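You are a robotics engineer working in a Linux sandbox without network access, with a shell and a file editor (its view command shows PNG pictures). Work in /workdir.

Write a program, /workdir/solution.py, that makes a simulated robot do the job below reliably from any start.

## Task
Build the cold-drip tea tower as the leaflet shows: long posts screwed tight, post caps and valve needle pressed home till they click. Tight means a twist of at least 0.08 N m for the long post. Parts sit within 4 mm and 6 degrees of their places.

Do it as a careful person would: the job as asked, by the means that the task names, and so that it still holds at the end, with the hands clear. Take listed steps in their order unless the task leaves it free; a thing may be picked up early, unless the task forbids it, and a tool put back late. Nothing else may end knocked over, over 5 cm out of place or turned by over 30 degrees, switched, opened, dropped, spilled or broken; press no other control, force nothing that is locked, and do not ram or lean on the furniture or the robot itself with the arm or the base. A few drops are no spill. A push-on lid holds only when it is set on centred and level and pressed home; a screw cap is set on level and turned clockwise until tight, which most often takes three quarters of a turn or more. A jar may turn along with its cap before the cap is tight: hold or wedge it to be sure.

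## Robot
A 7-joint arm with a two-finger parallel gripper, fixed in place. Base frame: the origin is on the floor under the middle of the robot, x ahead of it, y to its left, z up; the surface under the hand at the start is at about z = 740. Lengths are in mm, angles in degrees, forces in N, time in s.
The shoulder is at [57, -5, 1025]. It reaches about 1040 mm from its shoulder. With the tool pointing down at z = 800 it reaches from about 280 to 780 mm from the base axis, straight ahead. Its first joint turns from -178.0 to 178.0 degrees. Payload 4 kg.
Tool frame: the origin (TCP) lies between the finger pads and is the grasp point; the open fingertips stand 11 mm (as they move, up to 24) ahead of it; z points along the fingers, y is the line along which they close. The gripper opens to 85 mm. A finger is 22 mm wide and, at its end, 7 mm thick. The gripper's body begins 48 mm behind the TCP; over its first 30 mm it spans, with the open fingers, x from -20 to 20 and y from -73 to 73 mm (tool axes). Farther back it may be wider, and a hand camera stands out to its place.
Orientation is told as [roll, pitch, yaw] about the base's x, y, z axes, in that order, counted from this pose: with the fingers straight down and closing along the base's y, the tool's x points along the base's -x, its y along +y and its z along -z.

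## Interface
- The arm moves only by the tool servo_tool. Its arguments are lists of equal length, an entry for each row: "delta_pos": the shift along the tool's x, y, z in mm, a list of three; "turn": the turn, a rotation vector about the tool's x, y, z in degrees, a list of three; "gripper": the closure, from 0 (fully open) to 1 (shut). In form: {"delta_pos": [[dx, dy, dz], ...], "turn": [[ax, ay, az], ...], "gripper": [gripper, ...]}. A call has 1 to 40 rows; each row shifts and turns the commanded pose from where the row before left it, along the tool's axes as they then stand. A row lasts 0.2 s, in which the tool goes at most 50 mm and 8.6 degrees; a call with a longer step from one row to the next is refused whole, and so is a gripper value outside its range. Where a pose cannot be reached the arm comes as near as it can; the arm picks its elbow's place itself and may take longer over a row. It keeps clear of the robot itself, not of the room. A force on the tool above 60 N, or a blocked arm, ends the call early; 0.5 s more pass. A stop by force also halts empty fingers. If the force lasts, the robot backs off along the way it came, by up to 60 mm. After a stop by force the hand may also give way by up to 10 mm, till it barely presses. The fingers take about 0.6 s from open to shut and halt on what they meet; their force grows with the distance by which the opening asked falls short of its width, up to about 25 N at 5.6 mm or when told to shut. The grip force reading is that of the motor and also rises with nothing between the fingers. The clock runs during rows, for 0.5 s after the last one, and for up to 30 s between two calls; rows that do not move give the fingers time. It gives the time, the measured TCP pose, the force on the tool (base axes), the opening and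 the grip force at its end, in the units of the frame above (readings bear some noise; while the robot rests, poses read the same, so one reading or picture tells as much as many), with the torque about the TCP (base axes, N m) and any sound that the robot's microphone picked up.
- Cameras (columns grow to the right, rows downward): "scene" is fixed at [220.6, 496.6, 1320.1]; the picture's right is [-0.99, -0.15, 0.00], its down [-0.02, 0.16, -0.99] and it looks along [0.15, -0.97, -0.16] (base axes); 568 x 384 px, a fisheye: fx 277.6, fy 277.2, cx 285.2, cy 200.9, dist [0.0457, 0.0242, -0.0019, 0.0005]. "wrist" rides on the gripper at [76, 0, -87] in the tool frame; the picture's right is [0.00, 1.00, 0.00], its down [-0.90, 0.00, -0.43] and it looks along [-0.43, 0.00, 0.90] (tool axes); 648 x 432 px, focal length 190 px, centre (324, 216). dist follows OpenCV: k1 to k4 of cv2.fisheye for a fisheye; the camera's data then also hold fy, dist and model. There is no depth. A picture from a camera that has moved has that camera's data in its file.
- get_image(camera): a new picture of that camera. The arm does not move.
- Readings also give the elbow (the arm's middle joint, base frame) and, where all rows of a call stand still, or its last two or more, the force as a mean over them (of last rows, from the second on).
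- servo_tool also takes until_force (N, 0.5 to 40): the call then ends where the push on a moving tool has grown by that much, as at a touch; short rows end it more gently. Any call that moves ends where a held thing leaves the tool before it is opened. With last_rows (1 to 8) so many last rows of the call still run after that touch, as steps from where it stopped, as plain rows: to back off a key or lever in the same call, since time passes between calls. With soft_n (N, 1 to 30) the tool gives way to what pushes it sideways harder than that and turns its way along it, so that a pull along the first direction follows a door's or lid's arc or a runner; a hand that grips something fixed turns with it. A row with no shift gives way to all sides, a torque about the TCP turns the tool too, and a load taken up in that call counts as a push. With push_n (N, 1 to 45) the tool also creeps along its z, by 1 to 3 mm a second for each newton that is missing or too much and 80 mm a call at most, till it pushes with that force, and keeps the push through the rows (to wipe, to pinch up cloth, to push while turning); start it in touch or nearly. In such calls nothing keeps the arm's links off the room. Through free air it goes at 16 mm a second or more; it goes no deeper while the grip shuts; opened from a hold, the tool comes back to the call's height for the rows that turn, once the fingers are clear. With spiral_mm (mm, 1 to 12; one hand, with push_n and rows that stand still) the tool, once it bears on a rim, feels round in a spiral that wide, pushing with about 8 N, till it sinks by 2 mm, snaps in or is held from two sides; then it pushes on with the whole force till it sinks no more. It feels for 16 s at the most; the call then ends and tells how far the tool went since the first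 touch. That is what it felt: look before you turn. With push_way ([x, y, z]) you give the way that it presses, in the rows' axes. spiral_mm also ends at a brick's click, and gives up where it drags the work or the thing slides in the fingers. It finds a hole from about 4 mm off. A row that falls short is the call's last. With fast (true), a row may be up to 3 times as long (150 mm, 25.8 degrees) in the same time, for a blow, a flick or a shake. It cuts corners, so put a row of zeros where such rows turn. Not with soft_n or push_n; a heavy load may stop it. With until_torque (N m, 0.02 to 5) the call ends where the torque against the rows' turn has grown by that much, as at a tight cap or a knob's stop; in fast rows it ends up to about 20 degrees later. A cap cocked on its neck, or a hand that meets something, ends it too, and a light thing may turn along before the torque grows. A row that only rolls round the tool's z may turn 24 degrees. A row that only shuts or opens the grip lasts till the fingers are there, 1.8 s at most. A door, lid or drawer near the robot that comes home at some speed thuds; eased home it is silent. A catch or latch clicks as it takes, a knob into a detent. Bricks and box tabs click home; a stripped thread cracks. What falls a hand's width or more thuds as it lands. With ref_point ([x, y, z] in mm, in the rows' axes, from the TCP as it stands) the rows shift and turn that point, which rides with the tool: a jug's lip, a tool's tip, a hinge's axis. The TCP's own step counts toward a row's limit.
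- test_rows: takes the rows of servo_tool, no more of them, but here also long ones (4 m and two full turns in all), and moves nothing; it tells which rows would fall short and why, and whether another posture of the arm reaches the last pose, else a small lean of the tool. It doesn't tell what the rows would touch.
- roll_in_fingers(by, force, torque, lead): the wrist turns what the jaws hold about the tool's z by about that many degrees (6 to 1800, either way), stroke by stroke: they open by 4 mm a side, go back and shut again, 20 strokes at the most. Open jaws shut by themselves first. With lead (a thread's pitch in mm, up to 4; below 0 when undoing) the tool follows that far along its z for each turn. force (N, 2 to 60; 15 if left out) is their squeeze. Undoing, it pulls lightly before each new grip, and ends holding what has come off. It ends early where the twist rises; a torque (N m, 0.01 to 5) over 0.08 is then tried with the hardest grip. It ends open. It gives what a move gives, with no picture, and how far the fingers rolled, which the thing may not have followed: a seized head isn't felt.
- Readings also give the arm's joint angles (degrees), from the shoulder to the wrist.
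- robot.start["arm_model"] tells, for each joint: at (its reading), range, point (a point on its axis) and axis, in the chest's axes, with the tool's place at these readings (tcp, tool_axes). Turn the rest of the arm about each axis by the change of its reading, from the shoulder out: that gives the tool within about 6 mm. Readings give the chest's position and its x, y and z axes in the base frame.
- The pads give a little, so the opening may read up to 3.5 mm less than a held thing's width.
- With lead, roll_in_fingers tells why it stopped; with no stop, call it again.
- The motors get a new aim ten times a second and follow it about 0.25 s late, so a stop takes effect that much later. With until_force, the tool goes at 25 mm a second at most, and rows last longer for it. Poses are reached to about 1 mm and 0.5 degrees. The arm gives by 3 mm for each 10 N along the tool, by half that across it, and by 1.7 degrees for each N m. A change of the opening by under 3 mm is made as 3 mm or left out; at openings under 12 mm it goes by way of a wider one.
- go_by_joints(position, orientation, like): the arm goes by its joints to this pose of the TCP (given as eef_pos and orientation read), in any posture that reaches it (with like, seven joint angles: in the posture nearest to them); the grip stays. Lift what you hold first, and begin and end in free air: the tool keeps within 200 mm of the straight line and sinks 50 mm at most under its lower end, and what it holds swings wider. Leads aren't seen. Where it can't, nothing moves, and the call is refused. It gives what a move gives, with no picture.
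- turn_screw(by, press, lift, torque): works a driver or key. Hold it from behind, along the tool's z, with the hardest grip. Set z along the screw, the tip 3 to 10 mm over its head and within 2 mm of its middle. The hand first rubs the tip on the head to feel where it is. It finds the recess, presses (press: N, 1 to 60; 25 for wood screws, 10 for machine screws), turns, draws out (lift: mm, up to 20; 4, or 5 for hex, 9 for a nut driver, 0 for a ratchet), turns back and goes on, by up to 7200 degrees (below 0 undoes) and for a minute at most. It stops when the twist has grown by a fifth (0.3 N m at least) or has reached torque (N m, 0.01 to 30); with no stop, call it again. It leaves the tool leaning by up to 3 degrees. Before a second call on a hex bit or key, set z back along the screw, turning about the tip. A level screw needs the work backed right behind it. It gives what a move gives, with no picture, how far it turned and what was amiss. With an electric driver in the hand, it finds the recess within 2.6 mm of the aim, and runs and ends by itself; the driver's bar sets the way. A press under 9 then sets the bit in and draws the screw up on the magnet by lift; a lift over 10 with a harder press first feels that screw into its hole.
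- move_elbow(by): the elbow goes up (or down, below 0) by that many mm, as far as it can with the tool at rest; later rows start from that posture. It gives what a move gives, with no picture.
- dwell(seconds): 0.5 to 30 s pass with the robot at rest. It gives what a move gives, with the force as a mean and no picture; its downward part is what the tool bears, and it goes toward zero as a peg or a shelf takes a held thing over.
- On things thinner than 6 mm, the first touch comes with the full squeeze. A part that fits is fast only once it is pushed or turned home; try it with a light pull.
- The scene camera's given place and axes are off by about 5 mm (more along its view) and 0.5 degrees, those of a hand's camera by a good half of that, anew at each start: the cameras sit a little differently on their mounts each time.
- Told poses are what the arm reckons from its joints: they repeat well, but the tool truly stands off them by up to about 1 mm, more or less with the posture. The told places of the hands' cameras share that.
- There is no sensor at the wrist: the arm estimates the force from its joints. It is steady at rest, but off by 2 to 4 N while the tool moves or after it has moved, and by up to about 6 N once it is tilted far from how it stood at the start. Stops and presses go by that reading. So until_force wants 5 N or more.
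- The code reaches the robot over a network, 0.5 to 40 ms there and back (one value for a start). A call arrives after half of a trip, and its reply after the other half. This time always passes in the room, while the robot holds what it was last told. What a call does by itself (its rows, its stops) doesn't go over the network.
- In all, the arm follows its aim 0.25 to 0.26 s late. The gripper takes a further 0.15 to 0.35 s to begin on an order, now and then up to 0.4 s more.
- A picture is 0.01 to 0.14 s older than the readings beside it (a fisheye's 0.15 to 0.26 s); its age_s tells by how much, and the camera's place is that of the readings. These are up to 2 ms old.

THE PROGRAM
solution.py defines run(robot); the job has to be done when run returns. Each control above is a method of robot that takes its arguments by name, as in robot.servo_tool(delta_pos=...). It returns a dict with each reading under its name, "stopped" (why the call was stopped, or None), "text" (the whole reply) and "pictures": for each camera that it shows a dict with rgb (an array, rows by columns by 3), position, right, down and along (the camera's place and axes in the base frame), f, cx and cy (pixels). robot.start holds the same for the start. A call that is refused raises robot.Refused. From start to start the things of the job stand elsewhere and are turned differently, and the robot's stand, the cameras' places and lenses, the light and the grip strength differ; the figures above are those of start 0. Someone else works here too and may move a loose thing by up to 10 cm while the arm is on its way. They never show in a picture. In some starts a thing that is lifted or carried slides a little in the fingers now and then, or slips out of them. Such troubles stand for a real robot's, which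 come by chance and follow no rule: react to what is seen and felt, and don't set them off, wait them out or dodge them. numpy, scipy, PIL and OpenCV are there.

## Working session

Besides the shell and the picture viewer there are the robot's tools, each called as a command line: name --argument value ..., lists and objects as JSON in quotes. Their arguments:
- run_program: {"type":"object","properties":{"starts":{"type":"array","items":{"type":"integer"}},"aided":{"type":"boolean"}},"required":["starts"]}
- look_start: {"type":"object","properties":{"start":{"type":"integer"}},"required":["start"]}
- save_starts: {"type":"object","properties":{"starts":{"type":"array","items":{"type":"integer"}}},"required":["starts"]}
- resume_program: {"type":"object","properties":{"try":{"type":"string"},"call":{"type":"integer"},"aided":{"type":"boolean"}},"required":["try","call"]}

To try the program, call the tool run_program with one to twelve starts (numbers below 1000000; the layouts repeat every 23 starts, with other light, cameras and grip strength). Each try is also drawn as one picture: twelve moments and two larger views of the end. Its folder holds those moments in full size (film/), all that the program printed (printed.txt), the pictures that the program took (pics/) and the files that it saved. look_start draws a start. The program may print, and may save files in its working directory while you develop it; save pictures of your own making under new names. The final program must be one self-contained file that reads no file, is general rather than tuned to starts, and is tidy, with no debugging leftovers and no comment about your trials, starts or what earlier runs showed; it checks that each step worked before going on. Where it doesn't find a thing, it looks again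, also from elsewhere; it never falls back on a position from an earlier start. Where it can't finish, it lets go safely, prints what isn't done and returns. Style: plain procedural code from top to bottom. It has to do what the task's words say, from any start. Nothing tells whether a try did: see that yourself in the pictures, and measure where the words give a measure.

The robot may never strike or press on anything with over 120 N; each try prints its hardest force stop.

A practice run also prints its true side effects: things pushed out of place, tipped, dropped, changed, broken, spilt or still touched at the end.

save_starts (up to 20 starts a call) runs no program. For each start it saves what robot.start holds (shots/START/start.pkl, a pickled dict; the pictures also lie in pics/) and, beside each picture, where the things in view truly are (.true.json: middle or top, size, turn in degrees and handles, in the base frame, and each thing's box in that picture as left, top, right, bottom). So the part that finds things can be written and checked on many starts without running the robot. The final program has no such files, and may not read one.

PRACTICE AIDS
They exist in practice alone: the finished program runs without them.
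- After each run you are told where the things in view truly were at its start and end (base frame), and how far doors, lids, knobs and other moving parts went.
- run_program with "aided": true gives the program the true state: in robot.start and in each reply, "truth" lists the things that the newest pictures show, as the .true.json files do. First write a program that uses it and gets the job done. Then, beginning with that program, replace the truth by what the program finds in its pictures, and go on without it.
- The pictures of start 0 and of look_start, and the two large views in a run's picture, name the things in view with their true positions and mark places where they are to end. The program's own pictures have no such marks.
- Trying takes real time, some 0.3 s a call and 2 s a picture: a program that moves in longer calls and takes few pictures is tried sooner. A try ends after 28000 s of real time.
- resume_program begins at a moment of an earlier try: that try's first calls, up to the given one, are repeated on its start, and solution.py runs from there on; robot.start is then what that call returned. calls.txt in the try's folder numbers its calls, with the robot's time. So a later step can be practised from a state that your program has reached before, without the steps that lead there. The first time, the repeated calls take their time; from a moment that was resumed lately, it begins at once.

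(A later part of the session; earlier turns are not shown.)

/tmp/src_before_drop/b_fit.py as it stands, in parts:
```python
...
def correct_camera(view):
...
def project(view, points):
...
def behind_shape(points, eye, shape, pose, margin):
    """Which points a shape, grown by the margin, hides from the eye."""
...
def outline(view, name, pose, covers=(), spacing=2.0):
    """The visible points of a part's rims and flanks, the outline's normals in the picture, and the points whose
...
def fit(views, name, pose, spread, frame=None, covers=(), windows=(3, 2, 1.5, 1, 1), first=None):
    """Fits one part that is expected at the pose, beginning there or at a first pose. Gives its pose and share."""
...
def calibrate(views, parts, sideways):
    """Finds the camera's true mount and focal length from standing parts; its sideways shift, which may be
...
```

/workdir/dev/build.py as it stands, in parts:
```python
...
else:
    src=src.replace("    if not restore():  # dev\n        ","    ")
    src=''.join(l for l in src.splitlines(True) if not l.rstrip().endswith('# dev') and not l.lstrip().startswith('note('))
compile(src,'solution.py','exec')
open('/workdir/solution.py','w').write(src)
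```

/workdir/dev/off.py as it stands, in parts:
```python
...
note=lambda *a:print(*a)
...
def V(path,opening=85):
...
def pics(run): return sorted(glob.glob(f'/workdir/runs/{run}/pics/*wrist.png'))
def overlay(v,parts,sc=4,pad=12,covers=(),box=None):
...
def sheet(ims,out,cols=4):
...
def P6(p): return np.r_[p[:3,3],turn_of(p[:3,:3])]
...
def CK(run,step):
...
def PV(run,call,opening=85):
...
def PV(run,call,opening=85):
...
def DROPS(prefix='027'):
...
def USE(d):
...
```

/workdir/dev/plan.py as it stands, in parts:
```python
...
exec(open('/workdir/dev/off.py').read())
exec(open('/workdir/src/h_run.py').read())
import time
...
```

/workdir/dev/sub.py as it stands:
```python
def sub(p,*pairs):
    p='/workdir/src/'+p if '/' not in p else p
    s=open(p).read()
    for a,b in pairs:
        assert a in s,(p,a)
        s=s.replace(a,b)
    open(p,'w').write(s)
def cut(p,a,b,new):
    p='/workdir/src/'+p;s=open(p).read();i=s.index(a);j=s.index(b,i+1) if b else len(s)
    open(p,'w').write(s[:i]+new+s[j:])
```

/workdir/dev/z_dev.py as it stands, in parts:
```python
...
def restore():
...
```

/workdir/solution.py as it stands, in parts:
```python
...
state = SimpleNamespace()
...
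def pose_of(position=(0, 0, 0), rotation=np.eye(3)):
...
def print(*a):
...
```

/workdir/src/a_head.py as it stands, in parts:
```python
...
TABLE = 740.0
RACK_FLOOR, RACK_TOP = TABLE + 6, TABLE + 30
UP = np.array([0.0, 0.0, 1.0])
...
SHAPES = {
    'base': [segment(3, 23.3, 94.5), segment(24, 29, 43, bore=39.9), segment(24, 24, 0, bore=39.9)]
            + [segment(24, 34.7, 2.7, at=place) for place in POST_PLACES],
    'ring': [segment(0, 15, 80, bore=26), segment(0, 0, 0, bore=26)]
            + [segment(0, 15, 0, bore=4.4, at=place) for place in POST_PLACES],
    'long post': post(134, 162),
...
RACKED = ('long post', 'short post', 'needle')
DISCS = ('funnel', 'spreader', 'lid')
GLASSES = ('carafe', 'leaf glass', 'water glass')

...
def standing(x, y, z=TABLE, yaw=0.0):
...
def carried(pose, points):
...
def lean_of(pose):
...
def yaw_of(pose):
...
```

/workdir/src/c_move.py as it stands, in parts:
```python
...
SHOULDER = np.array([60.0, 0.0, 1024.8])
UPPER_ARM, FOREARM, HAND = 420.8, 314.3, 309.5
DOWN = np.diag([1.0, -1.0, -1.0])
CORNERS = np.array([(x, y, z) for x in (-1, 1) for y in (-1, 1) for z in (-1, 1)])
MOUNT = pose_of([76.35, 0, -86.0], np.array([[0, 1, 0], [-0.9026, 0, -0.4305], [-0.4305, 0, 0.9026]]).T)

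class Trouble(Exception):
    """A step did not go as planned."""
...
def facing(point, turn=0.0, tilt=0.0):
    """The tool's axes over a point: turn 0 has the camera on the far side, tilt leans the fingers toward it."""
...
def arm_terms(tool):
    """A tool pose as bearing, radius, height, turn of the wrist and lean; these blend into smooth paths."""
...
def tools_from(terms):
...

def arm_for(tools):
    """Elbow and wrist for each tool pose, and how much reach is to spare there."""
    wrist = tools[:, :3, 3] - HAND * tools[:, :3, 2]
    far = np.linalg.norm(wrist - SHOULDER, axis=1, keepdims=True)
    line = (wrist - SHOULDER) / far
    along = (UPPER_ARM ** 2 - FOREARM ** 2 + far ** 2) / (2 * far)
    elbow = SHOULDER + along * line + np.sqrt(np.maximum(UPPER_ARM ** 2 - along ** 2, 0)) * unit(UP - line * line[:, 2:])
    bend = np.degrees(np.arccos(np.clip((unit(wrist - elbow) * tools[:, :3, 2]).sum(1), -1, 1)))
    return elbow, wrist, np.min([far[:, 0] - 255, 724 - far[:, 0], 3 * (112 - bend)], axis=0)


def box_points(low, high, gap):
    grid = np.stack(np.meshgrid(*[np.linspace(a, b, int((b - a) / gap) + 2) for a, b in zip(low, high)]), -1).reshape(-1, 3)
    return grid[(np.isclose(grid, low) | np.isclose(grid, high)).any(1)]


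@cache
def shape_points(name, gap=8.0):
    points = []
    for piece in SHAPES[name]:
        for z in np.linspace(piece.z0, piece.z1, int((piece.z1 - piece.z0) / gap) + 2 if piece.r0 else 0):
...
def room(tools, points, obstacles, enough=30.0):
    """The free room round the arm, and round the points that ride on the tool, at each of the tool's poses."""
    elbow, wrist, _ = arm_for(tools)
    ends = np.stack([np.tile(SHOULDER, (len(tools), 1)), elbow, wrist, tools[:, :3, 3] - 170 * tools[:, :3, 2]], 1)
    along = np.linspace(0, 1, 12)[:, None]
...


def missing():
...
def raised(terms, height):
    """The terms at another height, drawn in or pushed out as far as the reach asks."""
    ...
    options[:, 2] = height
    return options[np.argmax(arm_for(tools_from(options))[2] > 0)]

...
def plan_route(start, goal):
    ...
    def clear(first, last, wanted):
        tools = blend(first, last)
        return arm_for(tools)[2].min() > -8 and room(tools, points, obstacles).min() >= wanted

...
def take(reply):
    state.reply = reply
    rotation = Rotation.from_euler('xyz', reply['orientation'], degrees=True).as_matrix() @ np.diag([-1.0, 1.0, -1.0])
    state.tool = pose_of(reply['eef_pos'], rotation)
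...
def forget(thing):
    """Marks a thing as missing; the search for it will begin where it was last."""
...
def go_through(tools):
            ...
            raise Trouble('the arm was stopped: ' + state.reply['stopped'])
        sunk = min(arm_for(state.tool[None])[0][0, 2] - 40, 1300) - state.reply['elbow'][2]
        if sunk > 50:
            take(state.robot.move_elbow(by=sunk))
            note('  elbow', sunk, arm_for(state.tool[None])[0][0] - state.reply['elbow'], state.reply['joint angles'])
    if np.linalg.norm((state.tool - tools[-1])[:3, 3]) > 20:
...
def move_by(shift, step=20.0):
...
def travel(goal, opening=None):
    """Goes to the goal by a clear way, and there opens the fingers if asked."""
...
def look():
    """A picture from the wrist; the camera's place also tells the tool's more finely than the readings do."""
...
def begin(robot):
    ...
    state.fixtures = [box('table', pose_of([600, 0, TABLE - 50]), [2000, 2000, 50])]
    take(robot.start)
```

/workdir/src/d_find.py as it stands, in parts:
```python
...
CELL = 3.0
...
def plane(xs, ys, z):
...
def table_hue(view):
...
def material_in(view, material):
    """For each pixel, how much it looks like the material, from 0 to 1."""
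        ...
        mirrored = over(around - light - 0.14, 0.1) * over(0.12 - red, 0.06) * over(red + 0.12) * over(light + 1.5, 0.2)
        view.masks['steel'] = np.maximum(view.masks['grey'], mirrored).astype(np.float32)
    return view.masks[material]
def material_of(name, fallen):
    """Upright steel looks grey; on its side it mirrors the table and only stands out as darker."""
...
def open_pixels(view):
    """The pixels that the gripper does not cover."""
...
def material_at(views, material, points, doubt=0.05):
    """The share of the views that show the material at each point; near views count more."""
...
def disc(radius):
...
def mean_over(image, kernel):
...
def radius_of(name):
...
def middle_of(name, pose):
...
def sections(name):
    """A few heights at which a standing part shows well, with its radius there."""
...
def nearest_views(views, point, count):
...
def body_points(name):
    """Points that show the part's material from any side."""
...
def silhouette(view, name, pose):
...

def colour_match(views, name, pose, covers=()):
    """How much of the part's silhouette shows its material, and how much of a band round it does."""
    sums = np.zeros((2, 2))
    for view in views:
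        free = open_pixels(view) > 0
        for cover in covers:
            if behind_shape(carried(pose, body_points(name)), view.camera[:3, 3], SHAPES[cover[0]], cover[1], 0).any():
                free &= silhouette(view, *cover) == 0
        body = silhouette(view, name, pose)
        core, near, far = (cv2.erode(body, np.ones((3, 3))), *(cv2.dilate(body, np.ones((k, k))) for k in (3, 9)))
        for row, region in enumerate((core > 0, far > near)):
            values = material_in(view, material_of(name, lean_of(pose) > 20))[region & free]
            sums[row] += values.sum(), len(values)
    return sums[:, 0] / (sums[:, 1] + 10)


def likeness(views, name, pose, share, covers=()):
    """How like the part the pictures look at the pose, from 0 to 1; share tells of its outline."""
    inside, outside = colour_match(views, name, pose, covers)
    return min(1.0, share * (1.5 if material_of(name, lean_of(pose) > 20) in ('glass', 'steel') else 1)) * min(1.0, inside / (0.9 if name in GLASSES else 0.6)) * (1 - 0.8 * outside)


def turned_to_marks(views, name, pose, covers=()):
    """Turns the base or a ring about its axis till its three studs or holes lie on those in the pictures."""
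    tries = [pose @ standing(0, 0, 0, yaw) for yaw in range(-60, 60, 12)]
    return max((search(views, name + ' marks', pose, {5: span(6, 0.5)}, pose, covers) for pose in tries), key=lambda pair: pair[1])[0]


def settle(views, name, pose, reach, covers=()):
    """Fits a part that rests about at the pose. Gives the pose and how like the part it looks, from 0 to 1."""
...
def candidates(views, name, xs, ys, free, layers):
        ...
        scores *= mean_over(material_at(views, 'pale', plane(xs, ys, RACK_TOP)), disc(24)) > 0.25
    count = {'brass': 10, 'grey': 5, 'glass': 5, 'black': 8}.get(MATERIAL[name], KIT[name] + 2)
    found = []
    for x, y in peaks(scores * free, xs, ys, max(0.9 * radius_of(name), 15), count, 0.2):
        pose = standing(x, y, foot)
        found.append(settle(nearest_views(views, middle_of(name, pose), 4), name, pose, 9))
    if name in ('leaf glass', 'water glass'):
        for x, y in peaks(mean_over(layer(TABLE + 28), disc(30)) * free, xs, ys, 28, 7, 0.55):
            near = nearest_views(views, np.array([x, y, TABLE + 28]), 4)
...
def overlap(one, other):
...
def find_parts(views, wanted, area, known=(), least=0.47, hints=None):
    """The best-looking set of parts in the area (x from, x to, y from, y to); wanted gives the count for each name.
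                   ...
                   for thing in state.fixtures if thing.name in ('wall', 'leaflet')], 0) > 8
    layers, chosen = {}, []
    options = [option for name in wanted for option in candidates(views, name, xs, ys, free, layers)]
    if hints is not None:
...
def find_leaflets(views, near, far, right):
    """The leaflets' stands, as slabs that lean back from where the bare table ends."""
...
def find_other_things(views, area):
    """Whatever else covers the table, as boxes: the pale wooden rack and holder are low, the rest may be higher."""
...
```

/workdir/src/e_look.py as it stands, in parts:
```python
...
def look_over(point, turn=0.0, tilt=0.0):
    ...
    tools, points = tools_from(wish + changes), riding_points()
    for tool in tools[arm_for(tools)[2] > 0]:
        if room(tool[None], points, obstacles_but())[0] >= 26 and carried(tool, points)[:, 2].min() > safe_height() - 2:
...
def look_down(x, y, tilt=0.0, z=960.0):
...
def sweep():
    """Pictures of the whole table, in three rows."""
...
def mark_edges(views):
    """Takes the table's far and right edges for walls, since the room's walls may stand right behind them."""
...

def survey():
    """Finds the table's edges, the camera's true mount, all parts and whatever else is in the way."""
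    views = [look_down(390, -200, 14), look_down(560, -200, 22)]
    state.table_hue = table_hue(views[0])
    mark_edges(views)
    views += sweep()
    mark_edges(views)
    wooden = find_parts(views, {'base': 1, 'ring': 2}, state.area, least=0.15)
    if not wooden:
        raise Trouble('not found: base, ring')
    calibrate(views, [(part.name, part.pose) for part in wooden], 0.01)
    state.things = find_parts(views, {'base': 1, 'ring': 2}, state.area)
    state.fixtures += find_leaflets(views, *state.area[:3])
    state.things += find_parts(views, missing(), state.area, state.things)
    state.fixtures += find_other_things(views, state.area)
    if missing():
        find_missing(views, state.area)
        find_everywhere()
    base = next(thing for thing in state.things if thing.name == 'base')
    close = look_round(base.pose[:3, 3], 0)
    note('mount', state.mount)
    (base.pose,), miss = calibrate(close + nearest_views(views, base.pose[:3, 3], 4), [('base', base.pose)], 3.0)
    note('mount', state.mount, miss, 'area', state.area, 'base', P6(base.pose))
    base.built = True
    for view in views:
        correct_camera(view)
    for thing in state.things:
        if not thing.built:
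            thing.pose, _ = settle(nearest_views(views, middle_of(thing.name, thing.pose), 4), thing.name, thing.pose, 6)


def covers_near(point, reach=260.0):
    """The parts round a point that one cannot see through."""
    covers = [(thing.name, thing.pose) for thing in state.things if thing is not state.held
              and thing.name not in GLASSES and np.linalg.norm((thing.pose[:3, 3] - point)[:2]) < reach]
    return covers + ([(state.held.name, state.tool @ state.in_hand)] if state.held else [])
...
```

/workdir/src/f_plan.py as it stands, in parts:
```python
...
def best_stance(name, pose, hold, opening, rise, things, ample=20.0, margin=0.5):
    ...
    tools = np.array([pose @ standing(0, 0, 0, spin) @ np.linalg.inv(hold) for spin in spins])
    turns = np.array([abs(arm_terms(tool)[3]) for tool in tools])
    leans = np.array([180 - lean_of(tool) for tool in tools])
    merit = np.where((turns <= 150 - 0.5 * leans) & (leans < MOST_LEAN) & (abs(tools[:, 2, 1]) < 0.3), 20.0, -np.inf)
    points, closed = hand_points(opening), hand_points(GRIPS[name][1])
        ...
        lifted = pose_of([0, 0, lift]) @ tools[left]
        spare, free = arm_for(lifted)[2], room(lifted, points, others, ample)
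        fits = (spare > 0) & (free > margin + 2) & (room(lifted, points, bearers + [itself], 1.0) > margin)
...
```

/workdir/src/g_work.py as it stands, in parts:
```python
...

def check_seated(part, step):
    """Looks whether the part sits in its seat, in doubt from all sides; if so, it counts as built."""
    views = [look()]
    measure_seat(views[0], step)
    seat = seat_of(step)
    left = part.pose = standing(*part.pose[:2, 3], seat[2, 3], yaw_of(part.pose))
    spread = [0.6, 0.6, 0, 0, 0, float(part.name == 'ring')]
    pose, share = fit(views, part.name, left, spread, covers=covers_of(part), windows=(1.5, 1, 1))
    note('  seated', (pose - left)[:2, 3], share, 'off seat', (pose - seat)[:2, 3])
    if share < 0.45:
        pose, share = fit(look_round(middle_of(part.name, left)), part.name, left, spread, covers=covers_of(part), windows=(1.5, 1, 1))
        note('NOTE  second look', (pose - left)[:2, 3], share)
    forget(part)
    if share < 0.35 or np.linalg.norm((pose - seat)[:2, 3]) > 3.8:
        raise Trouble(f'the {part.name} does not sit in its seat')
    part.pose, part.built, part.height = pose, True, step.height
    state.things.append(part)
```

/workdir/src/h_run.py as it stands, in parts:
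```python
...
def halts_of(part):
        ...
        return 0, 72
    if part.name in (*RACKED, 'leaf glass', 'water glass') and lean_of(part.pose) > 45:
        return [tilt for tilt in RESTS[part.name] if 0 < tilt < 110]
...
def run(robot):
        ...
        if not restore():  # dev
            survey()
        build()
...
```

```bash
cd /workdir && python - <<'EOF'
exec(open('dev/sub.py').read())
cut('c_move.py','def arm_for(tools):','def box_points','''def arm_for(tools):
    """For each tool pose, with the elbow up: elbow, wrist, joint angles, and how much reach is to spare.

    Reach counts as used up also where the wrist gets nearly straight, since the arm then loses its sideways aim.
    """
    wrist = tools[:, :3, 3] - HAND * tools[:, :3, 2]
    x, y, z = (wrist - SHOULDER).T
    far = np.linalg.norm(wrist - SHOULDER, axis=1)
    upper = np.arctan2(np.hypot(x, y), z) - np.arccos(np.clip((UPPER_ARM ** 2 - FOREARM ** 2 + far ** 2) / (2 * far * UPPER_ARM), -1, 1))
    bend = np.arccos(np.clip((far ** 2 - UPPER_ARM ** 2 - FOREARM ** 2) / (2 * UPPER_ARM * FOREARM), -1, 1))
    forearm = Rotation.from_euler('ZY', np.c_[np.arctan2(y, x), upper + bend]).as_matrix()
    hand = forearm.transpose(0, 2, 1) @ tools[:, :3, :3]
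    joints = np.degrees(np.c_[np.arctan2(y, x), upper, 0 * x, bend, -np.arctan2(hand[:, 1, 2], hand[:, 0, 2]),
                              np.arccos(np.clip(hand[:, 2, 2], -1, 1)), np.arctan2(hand[:, 2, 1], hand[:, 2, 0])])
    straight = np.minimum(joints[:, 5] - 15, np.hypot(joints[:, 1], joints[:, 5]) - 30)
    spare = np.min([far - 255, 724 - far, 3 * (112 - joints[:, 5]), 3 * straight, 120 - abs(joints[:, 4]), 4 * (joints[:, 1] + 2)], axis=0)
    return SimpleNamespace(elbow=wrist - FOREARM * forearm[:, :, 2], wrist=wrist, joints=joints, spare=spare)


''')
sub('c_move.py',("    elbow, wrist, _ = arm_for(tools)\n","    arm = arm_for(tools)\n"),("(len(tools), 1)), elbow, wrist, tools","(len(tools), 1)), arm.elbow, arm.wrist, tools"),
 ("arm_for(tools_from(options))[2] > 0","arm_for(tools_from(options)).spare > 0"),("arm_for(tools)[2].min()","arm_for(tools).spare.min()"),
 ("min(arm_for(state.tool[None])[0][0, 2] - 40","min(arm_for(state.tool[None]).elbow[0, 2] - 40"),("arm_for(state.tool[None])[0][0] -","arm_for(state.tool[None]).elbow[0] -"))
sub('e_look.py',("arm_for(tools)[2] > 0","arm_for(tools).spare > 0"))
sub('f_plan.py',("arm_for(lifted)[2],","arm_for(lifted).spare,"),("turns = np.array([abs(arm_terms(tool)[3]) for tool in tools])","turns = abs(arm_for(tools).joints[:, 6])"),
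 ("(turns <= 150 - 0.5 * leans)","(turns <= 150 - 0.2 * leans)"))
EOF
cat > dev/q.py <<'EOF'
exec(open('/workdir/dev/off.py').read())
for l in open('runs/029_start62/moves.txt').readlines()[:36:3]:
    v=[np.array(eval(x)) for x in re.findall(r'\[[^\]]+\]',l)[:4]]
    T=pose_of(v[0],Rotation.from_euler('xyz',v[1],degrees=True).as_matrix()@np.diag([-1.,1,-1]));a=arm_for(T[None])
    print(v[2],a.joints[0].round(),(a.elbow[0]-v[3]).round(),a.spare.round(),arm_terms(T)[3].round())
EOF
python dev/q.py
python dev/build.py dev; cat >> solution.py <<'EOF'

def _run(robot):
    begin(robot); state.done=0
    def show(t): print(t, state.reply['time_s'], state.reply['eef_pos'], state.reply['joint angles'], state.reply['stopped'])
    show('start')
    take(robot.move_elbow(by=100)); show('elbow')
    p=state.tool[:3,3]; goal=pose_of(p,facing(p))
    o=Rotation.from_matrix(goal[:3,:3]@np.diag([-1.,1,-1])).as_euler('xyz',degrees=True)
    take(robot.go_by_joints(position=p.tolist(),orientation=o.tolist(),like=arm_for(goal[None]).joints[0].tolist())); show('joints')
    print(state.reply['text'][-300:])
    for turn,r,z in ((150,420,1050),(-150,400,1060),(0,520,1000)):
        p=np.array([60+r*np.cos(.3),-r*np.sin(.3),z]); travel(pose_of(p,facing(p,turn))); show('turn %d'%turn); print(arm_for(state.tool[None]).joints.round())
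        take(robot.move_elbow(by=100)); show('elbow')
EOF
```

```text
[-5.6 38.6 -5.4 68.9 21.1 70.5 53.2] [-3. 38.  0. 69. 18. 70. 55.] [ 1. 19.  1.] [102.] 70.0
[-0.1 57.7 -0.7 57.  43.1 68.  77.5] [ 0. 58.  0. 57. 43. 68. 78.] [-0.  8. -0.] [76.] 112.0
[ 0.5 65.5  0.9 58.8 44.4 60.5 71.1] [ 0. 66.  0. 59. 45. 61. 71.] [-0.  3. -1.] [75.] 111.0
[ 1.8 43.2  0.9 73.7 39.7 57.2 56.4] [ 1. 43.  0. 74. 41. 57. 56.] [0. 3. 0.] [79.] 92.0
[  7.3   0.8   8.5 119.8  15.5  16.9  -8.5] [ -1.   1.   0. 120.  17.  17. -10.] [-0.  5. -1.] [-39.] 7.0
[  5.5   3.8   9.8 112.4  -0.4  34.  -46.3] [ -3.   4.   0. 112.   1.  34. -48.] [-0.  1. -0.] [13.] -47.0
[   9.2   19.2   22.5   87.3   -7.8   72.5 -119.6] [  -7.   19.    0.   87.   -0.   72. -127.] [ -6. -33.   2.] [83.] -127.0
[ -9.   29.9 -16.8  70.6   8.4  80.4  39.2] [ 1. 29.  0. 71. -0. 80. 45.] [-3. 41.  4.] [96.] 45.0
[-35.4  16.6  -4.2 103.9   1.4  60.   30.6] [-32.  16.   0. 104.  -0.  60.  32.] [ 7. 11.  1.] [74.] 32.0
[ 49.   47.4 -13.8  53.2  22.8  73.9 -62.6] [ 55.  46.   0.  54.  12.  72. -57.] [-31.  20.   4.] [66.] -49.0
[-30.1  18.1  -3.7 103.6  -7.4  45.7  31.4] [-27.  18.   0. 104.  -9.  46.  33.] [ 6. 11. -0.] [58.] 23.0
[-24.5  32.9  -2.1  81.8 -10.6  45.5  29.2] [-23.  33.   0.  82. -12.  46.  30.] [ 5. 10.  1.] [79.] 19.0
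```

run_program --starts '[53,47]' --aided true

```text
start 53: the program ran to its end; ended at 31 s after 8 calls; force stops 0; side effects: none; picture: runs/030_start53/film.png
truly, at the start (base frame, mm): tower base middle [451.0, -78.0, 757.0], turned -91.0 degrees; short post middle [525.0, 294.0, 791.0], turned 97.0 degrees; short post middle [574.0, 300.0, 791.0], turned 97.0 degrees; short post middle [624.0, 305.0, 791.0], turned 97.0 degrees; shelf ring middle [349.0, 142.0, 747.0], turned 110.0 degrees; shelf ring middle [541.0, 142.0, 747.0], turned 160.0 degrees; glass carafe middle [659.0, -156.0, 779.0], turned 95.0 degrees; carafe funnel middle [441.0, -521.0, 748.0], turned 5.0 degrees; short leaf glass middle [676.0, -270.0, 776.0], turned -131.0 degrees; tall water glass middle [287.0, -198.0, 787.0], turned 67.0 degrees; stemmed leaf filter middle [385.0, -226.0, 777.0], turned -125.0 degrees; drip spreader middle [511.0, -248.0, 748.0], turned -57.0 degrees; ice grid middle [452.0, -438.0, 773.0], turned 167.0 degrees; wooden lid middle [303.0, -441.0, 748.0], turned 4.0 degrees; long post middle [519.0, 342.0, 827.0], turned 97.0 degrees; post cap middle [383.0, -297.0, 750.0], turned -41.0 degrees
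truly, at the end (base frame, mm): tower base middle [451.0, -78.0, 757.0], turned -91.0 degrees; short post middle [525.0, 294.0, 791.0], turned 97.0 degrees; short post middle [574.0, 300.0, 791.0], turned 97.0 degrees; short post middle [624.0, 305.0, 791.0], turned 97.0 degrees; shelf ring middle [349.0, 142.0, 747.0], turned 110.0 degrees; shelf ring middle [541.0, 142.0, 747.0], turned 160.0 degrees; glass carafe middle [659.0, -156.0, 779.0], turned 95.0 degrees; carafe funnel middle [441.0, -521.0, 748.0], turned 5.0 degrees; short leaf glass middle [676.0, -270.0, 776.0], turned -131.0 degrees; tall water glass middle [287.0, -198.0, 787.0], turned 67.0 degrees; stemmed leaf filter middle [385.0, -226.0, 777.0], turned -125.0 degrees; drip spreader middle [511.0, -248.0, 748.0], turned -57.0 degrees; ice grid middle [452.0, -438.0, 773.0], turned 167.0 degrees; wooden lid middle [303.0, -441.0, 748.0], turned 4.0 degrees; long post middle [519.0, 342.0, 827.0], turned 97.0 degrees; post cap middle [383.0, -297.0, 750.0], turned -41.0 degrees
start 0.0 [451.9, -52.3, 1045.4] [118.9, -45.5, 79.4, 93.9, 44.7, 94.7, 140.9] None
elbow 2.0 [451.9, -52.3, 1045.6] [122.5, -21.1, 114.6, 93.8, 19.6, 77.8, 169.3] None
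joints 11.2 [452.2, -51.8, 1045.5] [-5.1, 12.6, 3.2, 92.2, -0.6, 75.4, 0.6] None
on: [0.1, -0.2, 172.2]
wrist_force: [0.0, -1.1, 0.1]
torque: [0.18, 0.05, 0.0]
gripper_width: 85.2
grip_force: 0.0
joint angles: [-5.1, 12.6, 3.2, 92.2, -0.6, 75.4, 0.6]
elbow: [151.9, -13.9, 1435.1]
chest position: [-0.1, -0.0, 1024.7]
chest axes: [[1.0, 0.0, 0.0], [0.0, 1.0, 0.0], [0.0, 0.0, 1.0]]
turn 150 15.5 [461.4, -124.6, 1049.2] [-31.2, 16.8, -18.5, 87.0, 5.2, 77.0, 145.5] None
[[-17.  16.   0.  87.  -0.  77. 151.]]
elbow 16.3 [461.3, -124.5, 1049.3] [-31.2, 16.8, -18.4, 87.0, 5.3, 77.0, 145.4] None
turn -150 24.8 [441.8, -118.1, 1061.4] [4.6, 12.9, 28.1, 90.2, -6.3, 78.3, -143.3] None
[[ -17.   13.    0.   89.   -0.   78. -150.]]
elbow 25.6 [441.8, -118.1, 1061.2] [4.5, 12.9, 28.1, 90.1, -6.3, 78.3, -143.2] None
turn 0 30.3 [557.4, -154.2, 998.7] [-18.0, 31.1, -1.1, 73.1, 0.6, 76.1, -0.1] None
[[-17.  31.   0.  73.   0.  76.   0.]]
elbow 31.1 [557.3, -154.1, 998.8] [-18.0, 31.1, -1.1, 73.1, 0.6, 76.0, -0.1] None
END done 0 cpu 0 time 31.1

start 47: the program ran to its end; ended at 28 s after 8 calls; force stops 0; side effects: none; picture: runs/030_start47/film.png
truly, at the start (base frame, mm): tower base middle [564.0, 30.0, 757.0], turned -90.0 degrees; short post middle [464.0, 425.0, 791.0], turned 80.0 degrees; short post middle [514.0, 416.0, 791.0], turned 80.0 degrees; short post middle [563.0, 408.0, 791.0], turned 80.0 degrees; shelf ring middle [457.0, 251.0, 747.0], turned 107.0 degrees; shelf ring middle [683.0, 272.0, 747.0], turned -96.0 degrees; glass carafe middle [754.0, -55.0, 779.0], turned 149.0 degrees; carafe funnel middle [394.0, 88.0, 748.0], turned -172.0 degrees; short leaf glass middle [777.0, -176.0, 776.0], turned -109.0 degrees; tall water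 glass middle [654.0, -478.0, 770.0], turned 1.0 degrees; stemmed leaf filter middle [492.0, -170.0, 777.0], turned -22.0 degrees; drip spreader middle [453.0, -285.0, 748.0], turned -107.0 degrees; ice grid middle [743.0, -377.0, 773.0], turned -102.0 degrees; wooden lid middle [393.0, -158.0, 748.0], turned 91.0 degrees; long post middle [472.0, 472.0, 827.0], turned 80.0 degrees; post cap middle [605.0, -176.0, 750.0], turned -90.0 degrees
truly, at the end (base frame, mm): tower base middle [564.0, 30.0, 757.0], turned -90.0 degrees; short post middle [464.0, 425.0, 791.0], turned 80.0 degrees; short post middle [514.0, 416.0, 791.0], turned 80.0 degrees; short post middle [563.0, 408.0, 791.0], turned 80.0 degrees; shelf ring middle [457.0, 251.0, 747.0], turned 107.0 degrees; shelf ring middle [683.0, 272.0, 747.0], turned -96.0 degrees; glass carafe middle [754.0, -55.0, 779.0], turned 149.0 degrees; carafe funnel middle [394.0, 88.0, 748.0], turned -172.0 degrees; short leaf glass middle [777.0, -176.0, 776.0], turned -109.0 degrees; tall water glass middle [654.0, -478.0, 770.0], turned 1.0 degrees; stemmed leaf filter middle [492.0, -170.0, 777.0], turned -22.0 degrees; drip spreader middle [453.0, -285.0, 748.0], turned -107.0 degrees; ice grid middle [743.0, -377.0, 773.0], turned -102.0 degrees; wooden lid middle [393.0, -158.0, 748.0], turned 91.0 degrees; long post middle [472.0, 472.0, 827.0], turned 80.0 degrees; post cap middle [605.0, -176.0, 750.0], turned -90.0 degrees
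start 0.0 [386.8, 248.9, 1018.3] [21.7, 17.0, -20.5, 92.8, 6.2, 71.3, 136.7] None
elbow 1.3 [386.8, 248.9, 1018.3] [21.7, 17.0, -20.5, 92.8, 6.2, 71.3, 136.7] None
joints 8.9 [386.3, 249.1, 1018.2] [36.6, 15.6, -0.6, 93.5, 0.1, 70.9, 0.0] None
: [0.0, 0.1, -142.7]
wrist_force: [-0.7, 1.2, -1.3]
torque: [-0.44, 0.06, -0.02]
gripper_width: 85.1
grip_force: 0.0
joint angles: [36.6, 15.6, -0.6, 93.5, 0.1, 70.9, 0.0]
elbow: [154.0, 63.0, 1430.0]
chest position: [0.0, -0.1, 1024.7]
chest axes: [[1.0, 0.0, 0.0], [0.0, 1.0, 0.0], [0.0, 0.0, 1.0]]
turn 150 12.3 [462.2, -124.6, 1050.2] [-26.7, 16.5, -12.5, 86.6, 3.5, 77.3, 146.5] None
[[-17.  16.   0.  87.  -0.  77. 150.]]
elbow 13.2 [461.6, -124.5, 1049.9] [-26.6, 16.4, -12.4, 86.8, 3.6, 77.2, 146.5] None
turn -150 21.7 [442.4, -118.3, 1061.6] [8.7, 13.4, 33.4, 90.1, -7.4, 78.6, -141.4] None
[[ -17.   13.    0.   89.    0.   78. -150.]]
elbow 22.5 [442.4, -118.3, 1061.5] [8.7, 13.5, 33.4, 90.1, -7.4, 78.7, -141.3] None
turn 0 27.2 [556.5, -154.5, 999.5] [-15.7, 30.6, 3.0, 73.7, -1.6, 75.6, 1.2] None
[[-17.  31.   0.  74.   0.  76.  -0.]]
elbow 28.0 [556.3, -154.4, 999.7] [-15.7, 30.6, 3.0, 73.7, -1.6, 75.6, 1.1] None
END done 0 cpu 0 time 28.0
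```

```bash
cd /workdir && cat > dev/q.py <<'EOF'
exec(open('/workdir/dev/off.py').read())
D=DROPS('028_start61')
d=[d for d in D if abs(d.at[0,3]-657)<2][0];views=USE(d)
pose=standing(657,-305,748)
print([(f.name,f.pose[:3,3].round(),f.half_size.round()) for f in state.fixtures if f.name=='other'])
ims=[]
for c in (186,188,190,192,194):
    v=PV('028_start61',c);p,sh=fit([v],'leaf glass',pose,[3,3,0,0,0,0]);print(p[:3,3],sh,colour_match([v],'leaf glass',p))
    ims.append(overlay(v,[('leaf glass',p)],sc=380,pad=50))
    q=project(v,np.array([657,-305,780.])).astype(int);b=[max(q[0]-90,0),max(q[1]-90,0),q[0]+90,q[1]+90]
    ims.append(cv2.resize((255*material_in(v,'glass')[b[1]:b[3],b[0]:b[2],None]*np.ones(3)).astype(np.uint8),None,fx=2,fy=2))
sheet(ims,'v/a.png',4)
EOF
python dev/q.py
```

```text
[('other', array([486., 628., 780.]), array([ 71., 159.,  40.])), ('other', array([574., 383., 755.]), array([102.,  48.,  15.])), ('other', array([ 655., -351.,  755.]), array([90., 40., 15.]))]
[ 654.82 -306.75  748.  ] 0.7318974453456798 [0.28 0.  ]
[ 655.43 -307.98  748.  ] 0.7202741189026147 [0.43 0.  ]
[ 656.36 -303.6   748.  ] 0.5702441594269292 [0.62 0.  ]
[ 659.99 -304.45  748.  ] 0.6204390941377821 [0.26 0.  ]
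[ 658.95 -308.47  748.  ] 0.6766590367712174 [0.41 0.  ]
```

View /workdir/v/a.png

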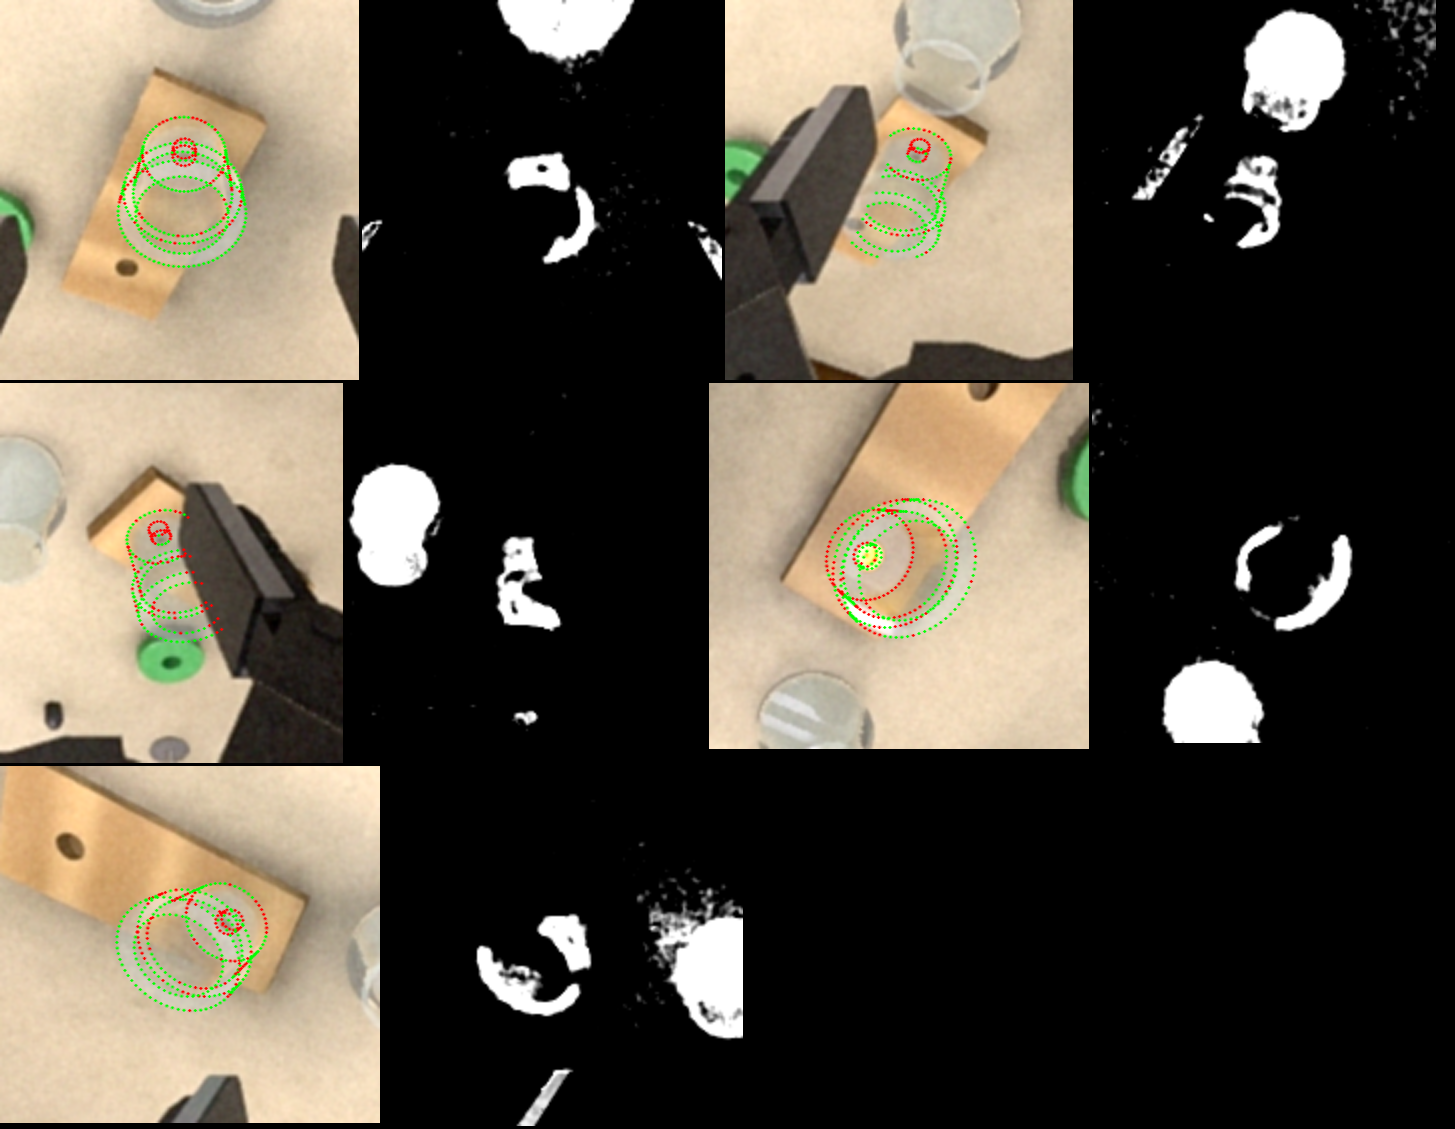

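```bash
cd /workdir && python - <<'EOF'
exec(open('dev/sub.py').read())
sub('a_head.py',("RACK_FLOOR, RACK_TOP = TABLE + 6, TABLE + 30","RACK_FLOOR, RACK_TOP, HOLDER_FLOOR = TABLE + 6, TABLE + 30, TABLE + 8"))
cut('d_find.py','def colour_match','def turned_to_marks','''def colour_match(views, name, pose, covers=()):
    """How much of the part's silhouette shows its material, how much of a band round it does, and how much of that is wood."""
    sums = np.zeros((3, 2))
    for view in views:
        free = open_pixels(view) > 0
        for cover in covers:
            if behind_shape(carried(pose, body_points(name)), view.camera[:3, 3], SHAPES[cover[0]], cover[1], 0).any():
                free &= silhouette(view, *cover) == 0
        body = silhouette(view, name, pose)
        core, near, far = (cv2.erode(body, np.ones((3, 3))), *(cv2.dilate(body, np.ones((k, k))) for k in (3, 9)))
        own = material_of(name, lean_of(pose) > 20)
        for row, (material, region) in enumerate(((own, core > 0), (own, far > near), ('any wood', far > near))):
            values = material_in(view, material)[region & free]
            sums[row] += values.sum(), len(values)
    return sums[:, 0] / (sums[:, 1] + 10)


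def likeness(views, name, pose, share, covers=()):
    """How like the part the pictures look at the pose, from 0 to 1; share tells of its outline.

    Glass and bare steel show weaker outlines, and glass loses its hue in front of wood.
    """
    inside, outside, wood = colour_match(views, name, pose, covers)
    faint = material_of(name, lean_of(pose) > 20) in ('glass', 'steel')
    due = max(0.3, 0.9 - wood) if name in GLASSES else 0.6
    return min(1.0, share * (1.5 if faint else 1)) * min(1.0, inside / due) * (1 - 0.8 * outside)


''')
sub('d_find.py',("        view.masks['steel'] =","        view.masks['any wood'] = np.maximum(view.masks['wood'], view.masks['pale'])\n        view.masks['steel'] ="),
("""        pose = standing(x, y, foot)
        found.append(settle(nearest_views(views, middle_of(name, pose), 4), name, pose, 9))
    if name in ('leaf glass', 'water glass'):
""","""        for pose in [standing(x, y, z) for z in (foot, HOLDER_FLOOR)[:1 + (name in SPOUTED)]]:
            found.append(settle(nearest_views(views, middle_of(name, pose), 4), name, pose, 9))
    if name in SPOUTED:
"""),("count, 0.2):","count, 0.12 if name in SPOUTED else 0.2):"),("'glass': 5,","'glass': 6,"))
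sub('a_head.py',("GLASSES = ('carafe', 'leaf glass', 'water glass')","SPOUTED = ('leaf glass', 'water glass')\nGLASSES = ('carafe', *SPOUTED)"))
sub('h_run.py',("(*RACKED, 'leaf glass', 'water glass')","RACKED + SPOUTED"))
cut('e_look.py','def survey():','def covers_near','''def survey():
    """Finds the table's edges, the camera's true mount, all parts and whatever else is in the way."""
    views = [look_down(390, -200, 14), look_down(560, -200, 22)]
    state.table_hue = table_hue(views[0])
    mark_edges(views)
    views += sweep()
    mark_edges(views)
    wooden = find_parts(views, {'base': 1, 'ring': 2}, state.area, least=0.15)
    if not wooden:
        raise Trouble('not found: base, ring')
    calibrate(views, [(part.name, part.pose) for part in wooden], 0.01)
    state.things = find_parts(views, {'base': 1, 'ring': 2}, state.area)
    state.fixtures += find_leaflets(views, *state.area[:3])
    state.things += find_parts(views, missing(), state.area, state.things)
    state.fixtures += find_other_things(views, state.area)
    if 'base' in missing():
        find_everywhere()
    base = next(thing for thing in state.things if thing.name == 'base')
    close = look_round(base.pose[:3, 3], 0)
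    note('mount', state.mount)
    (base.pose,), miss = calibrate(close + nearest_views(views, base.pose[:3, 3], 4), [('base', base.pose)], 3.0)
    note('mount', state.mount, miss, 'area', state.area, 'base', P6(base.pose))
    base.built = True
    for view in views:
        correct_camera(view)
    for thing in state.things:
        if not thing.built:
            thing.pose, _ = settle(nearest_views(views, middle_of(thing.name, thing.pose), 4), thing.name, thing.pose, 6)
    note('parts', [(thing.name, round(float(thing.likeness), 2)) for thing in state.things if thing.likeness < 0.6], missing())
    if missing():
        find_missing(views, state.area)
        find_everywhere()


''')
sub('c_move.py',("""    take(robot.start)""","""    take(robot.start)


def straighten_arm():
    \"\"\"Brings the arm into the posture that all plans assume: elbow up and last joint in the middle of its range.\"\"\"
    move_by([0, 0, max(1050 - state.tool[2, 3], 0)])
    take(state.robot.move_elbow(by=300))
    goal = tools_from(raised(arm_terms(state.tool) * [1, 1, 1, 0, 0, 0], 1050))
    orientation = Rotation.from_matrix(goal[0, :3, :3] @ UNTURNED).as_euler('xyz', degrees=True)
    take(state.robot.go_by_joints(position=goal[0, :3, 3].tolist(), orientation=orientation.tolist(), like=arm_for(goal).joints[0].tolist()))"""),
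("@ np.diag([-1.0, 1.0, -1.0])","@ UNTURNED"),("DOWN = np.diag([1.0, -1.0, -1.0])\n","DOWN = np.diag([1.0, -1.0, -1.0])\nUNTURNED = np.diag([-1.0, 1.0, -1.0])\n"))
sub('h_run.py',("            survey()","            straighten_arm()\n            survey()"))
cut('g_work.py','def check_seated',None,'''def check_seated(part, step):
    """Looks whether the part sits in its seat, in doubt from all sides; if so, it counts as built."""
    left = part.pose = standing(*part.pose[:2, 3], seat_of(step)[2, 3], yaw_of(part.pose))
    spread = [0.6, 0.6, 0, 0, 0, float(part.name == 'ring')]
    for least in (0.45, 0.35):
        views = [look()] if least > 0.4 else look_round(middle_of(part.name, left))
        for view in views:
            measure_seat(view, step)
        pose, share = fit(views, part.name, left, spread, covers=covers_of(part), windows=(1.5, 1, 1))
        note('  seated', (pose - left)[:2, 3], share, 'off seat', (pose - seat_of(step))[:2, 3])
        if share > least and np.linalg.norm((pose - seat_of(step))[:2, 3]) < 3.8:
            part.pose, part.built, part.height = pose, True, step.height
            return
    forget(part)
    raise Trouble(f'the {part.name} does not sit in its seat')
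''')
sub('dev/build.py',('''src=src.replace("    if not restore():  # dev\\n        ","    ")''','''src=src.replace("    if not restore():  # dev\\n            straighten_arm()\\n            survey()","    straighten_arm()\\n        survey()")'''))
EOF
cat > dev/q.py <<'EOF'
exec(open('/workdir/dev/off.py').read())
# all survey runs: do the glasses come out right?
from multiprocessing import Pool
runs=sorted(glob.glob('runs/02[68]_*'))
def one(r):
    run=os.path.basename(r);P=pics(run)[1:16]
    if len(P)<15: return ''
    src=r+'/ck_00.pkl'
    if os.path.exists(src): CK(run,0)
    else: USE(DROPS(run)[0])
    state.mount=state.mount.copy();views=[V(p) for p in P];known=[t for t in state.things if t.name not in GLASSES]
    F=find_parts(views,{n:1 for n in GLASSES},state.area,known,0.1)
    rest=sorted([o for o in state.options if not any(overlap(o,f) for f in F+known)],key=lambda o:-o.likeness)[:1]
    same=[max([o.likeness for o in state.options if o.name==f.name and abs(o.pose[2,3]-f.pose[2,3])>3],default=0) for f in F]
    return run+' '+' '.join('%s z%.0f L%.2f(%.2f)'%(f.name,f.pose[2,3],f.likeness,s) for f,s in zip(F,same))+' | other %.2f'%(rest[0].likeness if rest else 0)
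cv2.setNumThreads(1)
with Pool(2) as p: print('\n'.join(p.map(one,runs,1)))
EOF
OMP_NUM_THREADS=1 python dev/q.py
```

```text
multiprocessing.pool.RemoteTraceback: 
"""
Traceback (most recent call last):
  File "/workdir/dev/q.py", line 10, in one
    else: USE(DROPS(run)[0])
              ~~~~~~~~~~^^^
IndexError: list index out of range
"""

The above exception was the direct cause of the following exception:

Traceback (most recent call last):
  File "/workdir/dev/q.py", line 17, in <module>
    with Pool(2) as p: print('\n'.join(p.map(one,runs,1)))
                                       ~~~~~^^^^^^^^^^^^
IndexError: list index out of range
```

```bash
cd /workdir && sed -i "s/if len(P)<15: return ''/if len(P)<15 or 'start53' in r: return ''/" dev/q.py && OMP_NUM_THREADS=1 python dev/q.py
```

```text
multiprocessing.pool.RemoteTraceback: 
"""
Traceback (most recent call last):
  File "/workdir/dev/q.py", line 10, in one
    else: USE(DROPS(run)[0])
              ~~~~~~~~~~^^^
IndexError: list index out of range
"""

The above exception was the direct cause of the following exception:

Traceback (most recent call last):
  File "/workdir/dev/q.py", line 17, in <module>
    with Pool(2) as p: print('\n'.join(p.map(one,runs,1)))
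                                       ~~~~~^^^^^^^^^^^^
IndexError: list index out of range
```

```bash
cd /workdir && sed -i "s/or 'start53' in r: return/or not (os.path.exists(r+'\/ck_00.pkl') or 'start61' in r): return/" dev/q.py && OMP_NUM_THREADS=1 python dev/q.py
```

```text
026_start55 carafe z740 L0.99(0.00) water glass z740 L0.84(0.49) leaf glass z764 L0.80(0.44) | other 0.21

026_start57 carafe z740 L0.91(0.00) leaf glass z740 L0.84(0.45) water glass z740 L0.69(0.48) | other 0.00


026_start60 carafe z740 L0.91(0.00) leaf glass z740 L0.80(0.50) water glass z740 L0.72(0.52) | other 0.09
028_start47 carafe z740 L0.92(0.00) leaf glass z740 L0.85(0.57) water glass z770 L0.70(0.39) | other 0.38

028_start61 carafe z740 L0.98(0.00) water glass z740 L0.73(0.54) leaf glass z764 L0.27(0.33) | other 0.21
028_start62 water glass z740 L0.77(0.45) carafe z740 L0.76(0.00) leaf glass z764 L0.56(0.41) | other 0.20
```

```bash
cd /workdir && cat > dev/q.py <<'EOF'
exec(open('/workdir/dev/off.py').read())
run='028_start61';P=pics(run)[1:16];USE(DROPS(run)[0]);views=[V(p) for p in P];known=[t for t in state.things if t.name not in GLASSES]
F=find_parts(views,{'leaf glass':1},state.area,known,0.1)
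for o in state.options: print(middle_of(o.name,o.pose).round(),round(lean_of(o.pose)),round(o.likeness,2),end=' | ')
pose=standing(657,-305,748);near=nearest_views(views,middle_of('leaf glass',pose),4)
print(settle(near,'leaf glass',pose,9),colour_match(near,'leaf glass',pose),fit(near,'leaf glass',pose,[3,3,0,0,0,0])[1])
xs,ys=np.arange(560,760,CELL),np.arange(-400,-200,CELL)
L=[material_at(views,'glass',plane(xs,ys,740+z)) for z,r in sections('leaf glass')]
S=np.mean([1.6*mean_over(l,disc(r))-mean_over(l,disc(1.25*r+6)) for l,(z,r) in zip(L,sections('leaf glass'))],0)
print(S[::4,::4].round(2)[4:13,3:13],xs[::4][4:13],ys[::4][3:13])
ims=[overlay(v,[('leaf glass',pose)],sc=300,pad=30) for v in near]
for v in near:
    q=project(v,np.array([657,-305,780.])).astype(int);b=[max(q[0]-50,0),max(q[1]-50,0),q[0]+50,q[1]+50]
    ims.append(cv2.resize((255*np.dstack([material_in(v,m) for m in ('glass','table','any wood')])[b[1]:b[3],b[0]:b[2]]).astype(np.uint8),None,fx=3,fy=3))
sheet(ims,'v/a.png',4)
EOF
python dev/q.py
```

```text
[ 376. -189.  776.] 0 0.31 | [ 378. -187.  784.] 0 0.33 | [ 628. -186.  776.] 0 0.26 | [ 628. -190.  784.] 0 0.3 | [ 637. -188.  776.] 0 0.28 | [ 636. -191.  784.] 0 0.3 | [741. -45. 776.] 0 0.2 | [749. -45. 784.] 0 0.18 | [ 623. -176.  776.] 0 0.14 | [ 625. -176.  784.] 0 0.15 | [ 359. -190.  776.] 0 0.21 | [ 360. -190.  784.] 0 0.22 | [ 631. -187.  768.] 84 0.34 | [ 632. -193.  768.] 84 0.33 | [ 632. -193.  768.] 84 0.33 | [ 357. -193.  768.] 84 0.26 | [ 376. -190.  768.] 84 0.21 | [ 373. -197.  768.] 84 0.25 | [ 631. -195.  768.] 84 0.27 | [ 629. -196.  768.] 84 0.27 | [ 629. -196.  768.] 84 0.28 | [758. 101. 768.] 84 0.18 | [755. 100. 768.] 84 0.17 | [756. 105. 768.] 84 0.19 | [ 355. -187.  768.] 84 0.24 | [ 359. -194.  768.] 84 0.26 | [ 354. -185.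  768.] 84 0.25 | [763. 188. 768.] 84 0.27 | [765. 183. 768.] 84 0.27 | [762. 182. 768.] 84 0.27 | [642. -43. 768.] 84 0.19 | [645. -39. 768.] 84 0.18 | [644. -39. 768.] 84 0.2 | (array([[   1.  ,    0.  ,    0.  ,  657.73],
       [  -0.  ,    1.  ,   -0.  , -302.73],
       [  -0.  ,    0.  ,    1.  ,  748.  ],
       [   0.  ,    0.  ,    0.  ,    1.  ]]), np.float64(0.9395594521407721)) [0.28 0.03 0.61] 0.6433983731656128
[[-0.   -0.   -0.   -0.01 -0.01 -0.01 -0.01 -0.01  0.01  0.02]
 [-0.   -0.   -0.01 -0.01  0.01  0.04  0.02  0.01  0.03  0.03]
 [-0.   -0.01 -0.01  0.02  0.08  0.13  0.12  0.09  0.07  0.06]
 [-0.   -0.01 -0.    0.04  0.11  0.19  0.21  0.16  0.1   0.09]
 [-0.   -0.01  0.01  0.04  0.16  0.27  0.25  0.18  0.11  0.1 ]
 [-0.   -0.    0.02  0.04  0.12  0.21  0.18  0.15  0.11  0.09]
 [ 0.01  0.02  0.05  0.08  0.12  0.14  0.13  0.09  0.06  0.07]
 [ 0.02  0.05  0.07  0.09  0.11  0.11  0.09  0.05  0.04  0.04]
 [ 0.02  0.04  0.06  0.08  0.08  0.07  0.05  0.04  0.03  0.01]] [608. 620. 632. 644. 656. 668. 680. 692. 704.] [-364. -352. -340. -328. -316. -304. -292. -280. -268. -256.]
```

```bash
cd /workdir && python - <<'EOF'
exec(open('dev/sub.py').read())
sub('d_find.py',("'glass': 6,","'glass': 10,"),
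("""    layers, chosen = {}, []
""","""    for thing in known:
        if thing.name in GLASSES and thing.pose[2, 3] < RACK_TOP + 10:
            free &= np.linalg.norm(points[..., :2] - middle_of(thing.name, thing.pose)[:2], axis=-1) > radius_of(thing.name)
    layers, chosen = {}, []
"""))
EOF
python dev/q.py | tr '|' '\n' | grep -E '0\.[4-9]' | head -5; python dev/build.py dev
```

```text
       [   0.  ,    0.  ,    0.  ,    1.  ]]), np.float64(0.9395594521407721)) [0.28 0.03 0.61] 0.6433983731656128
```

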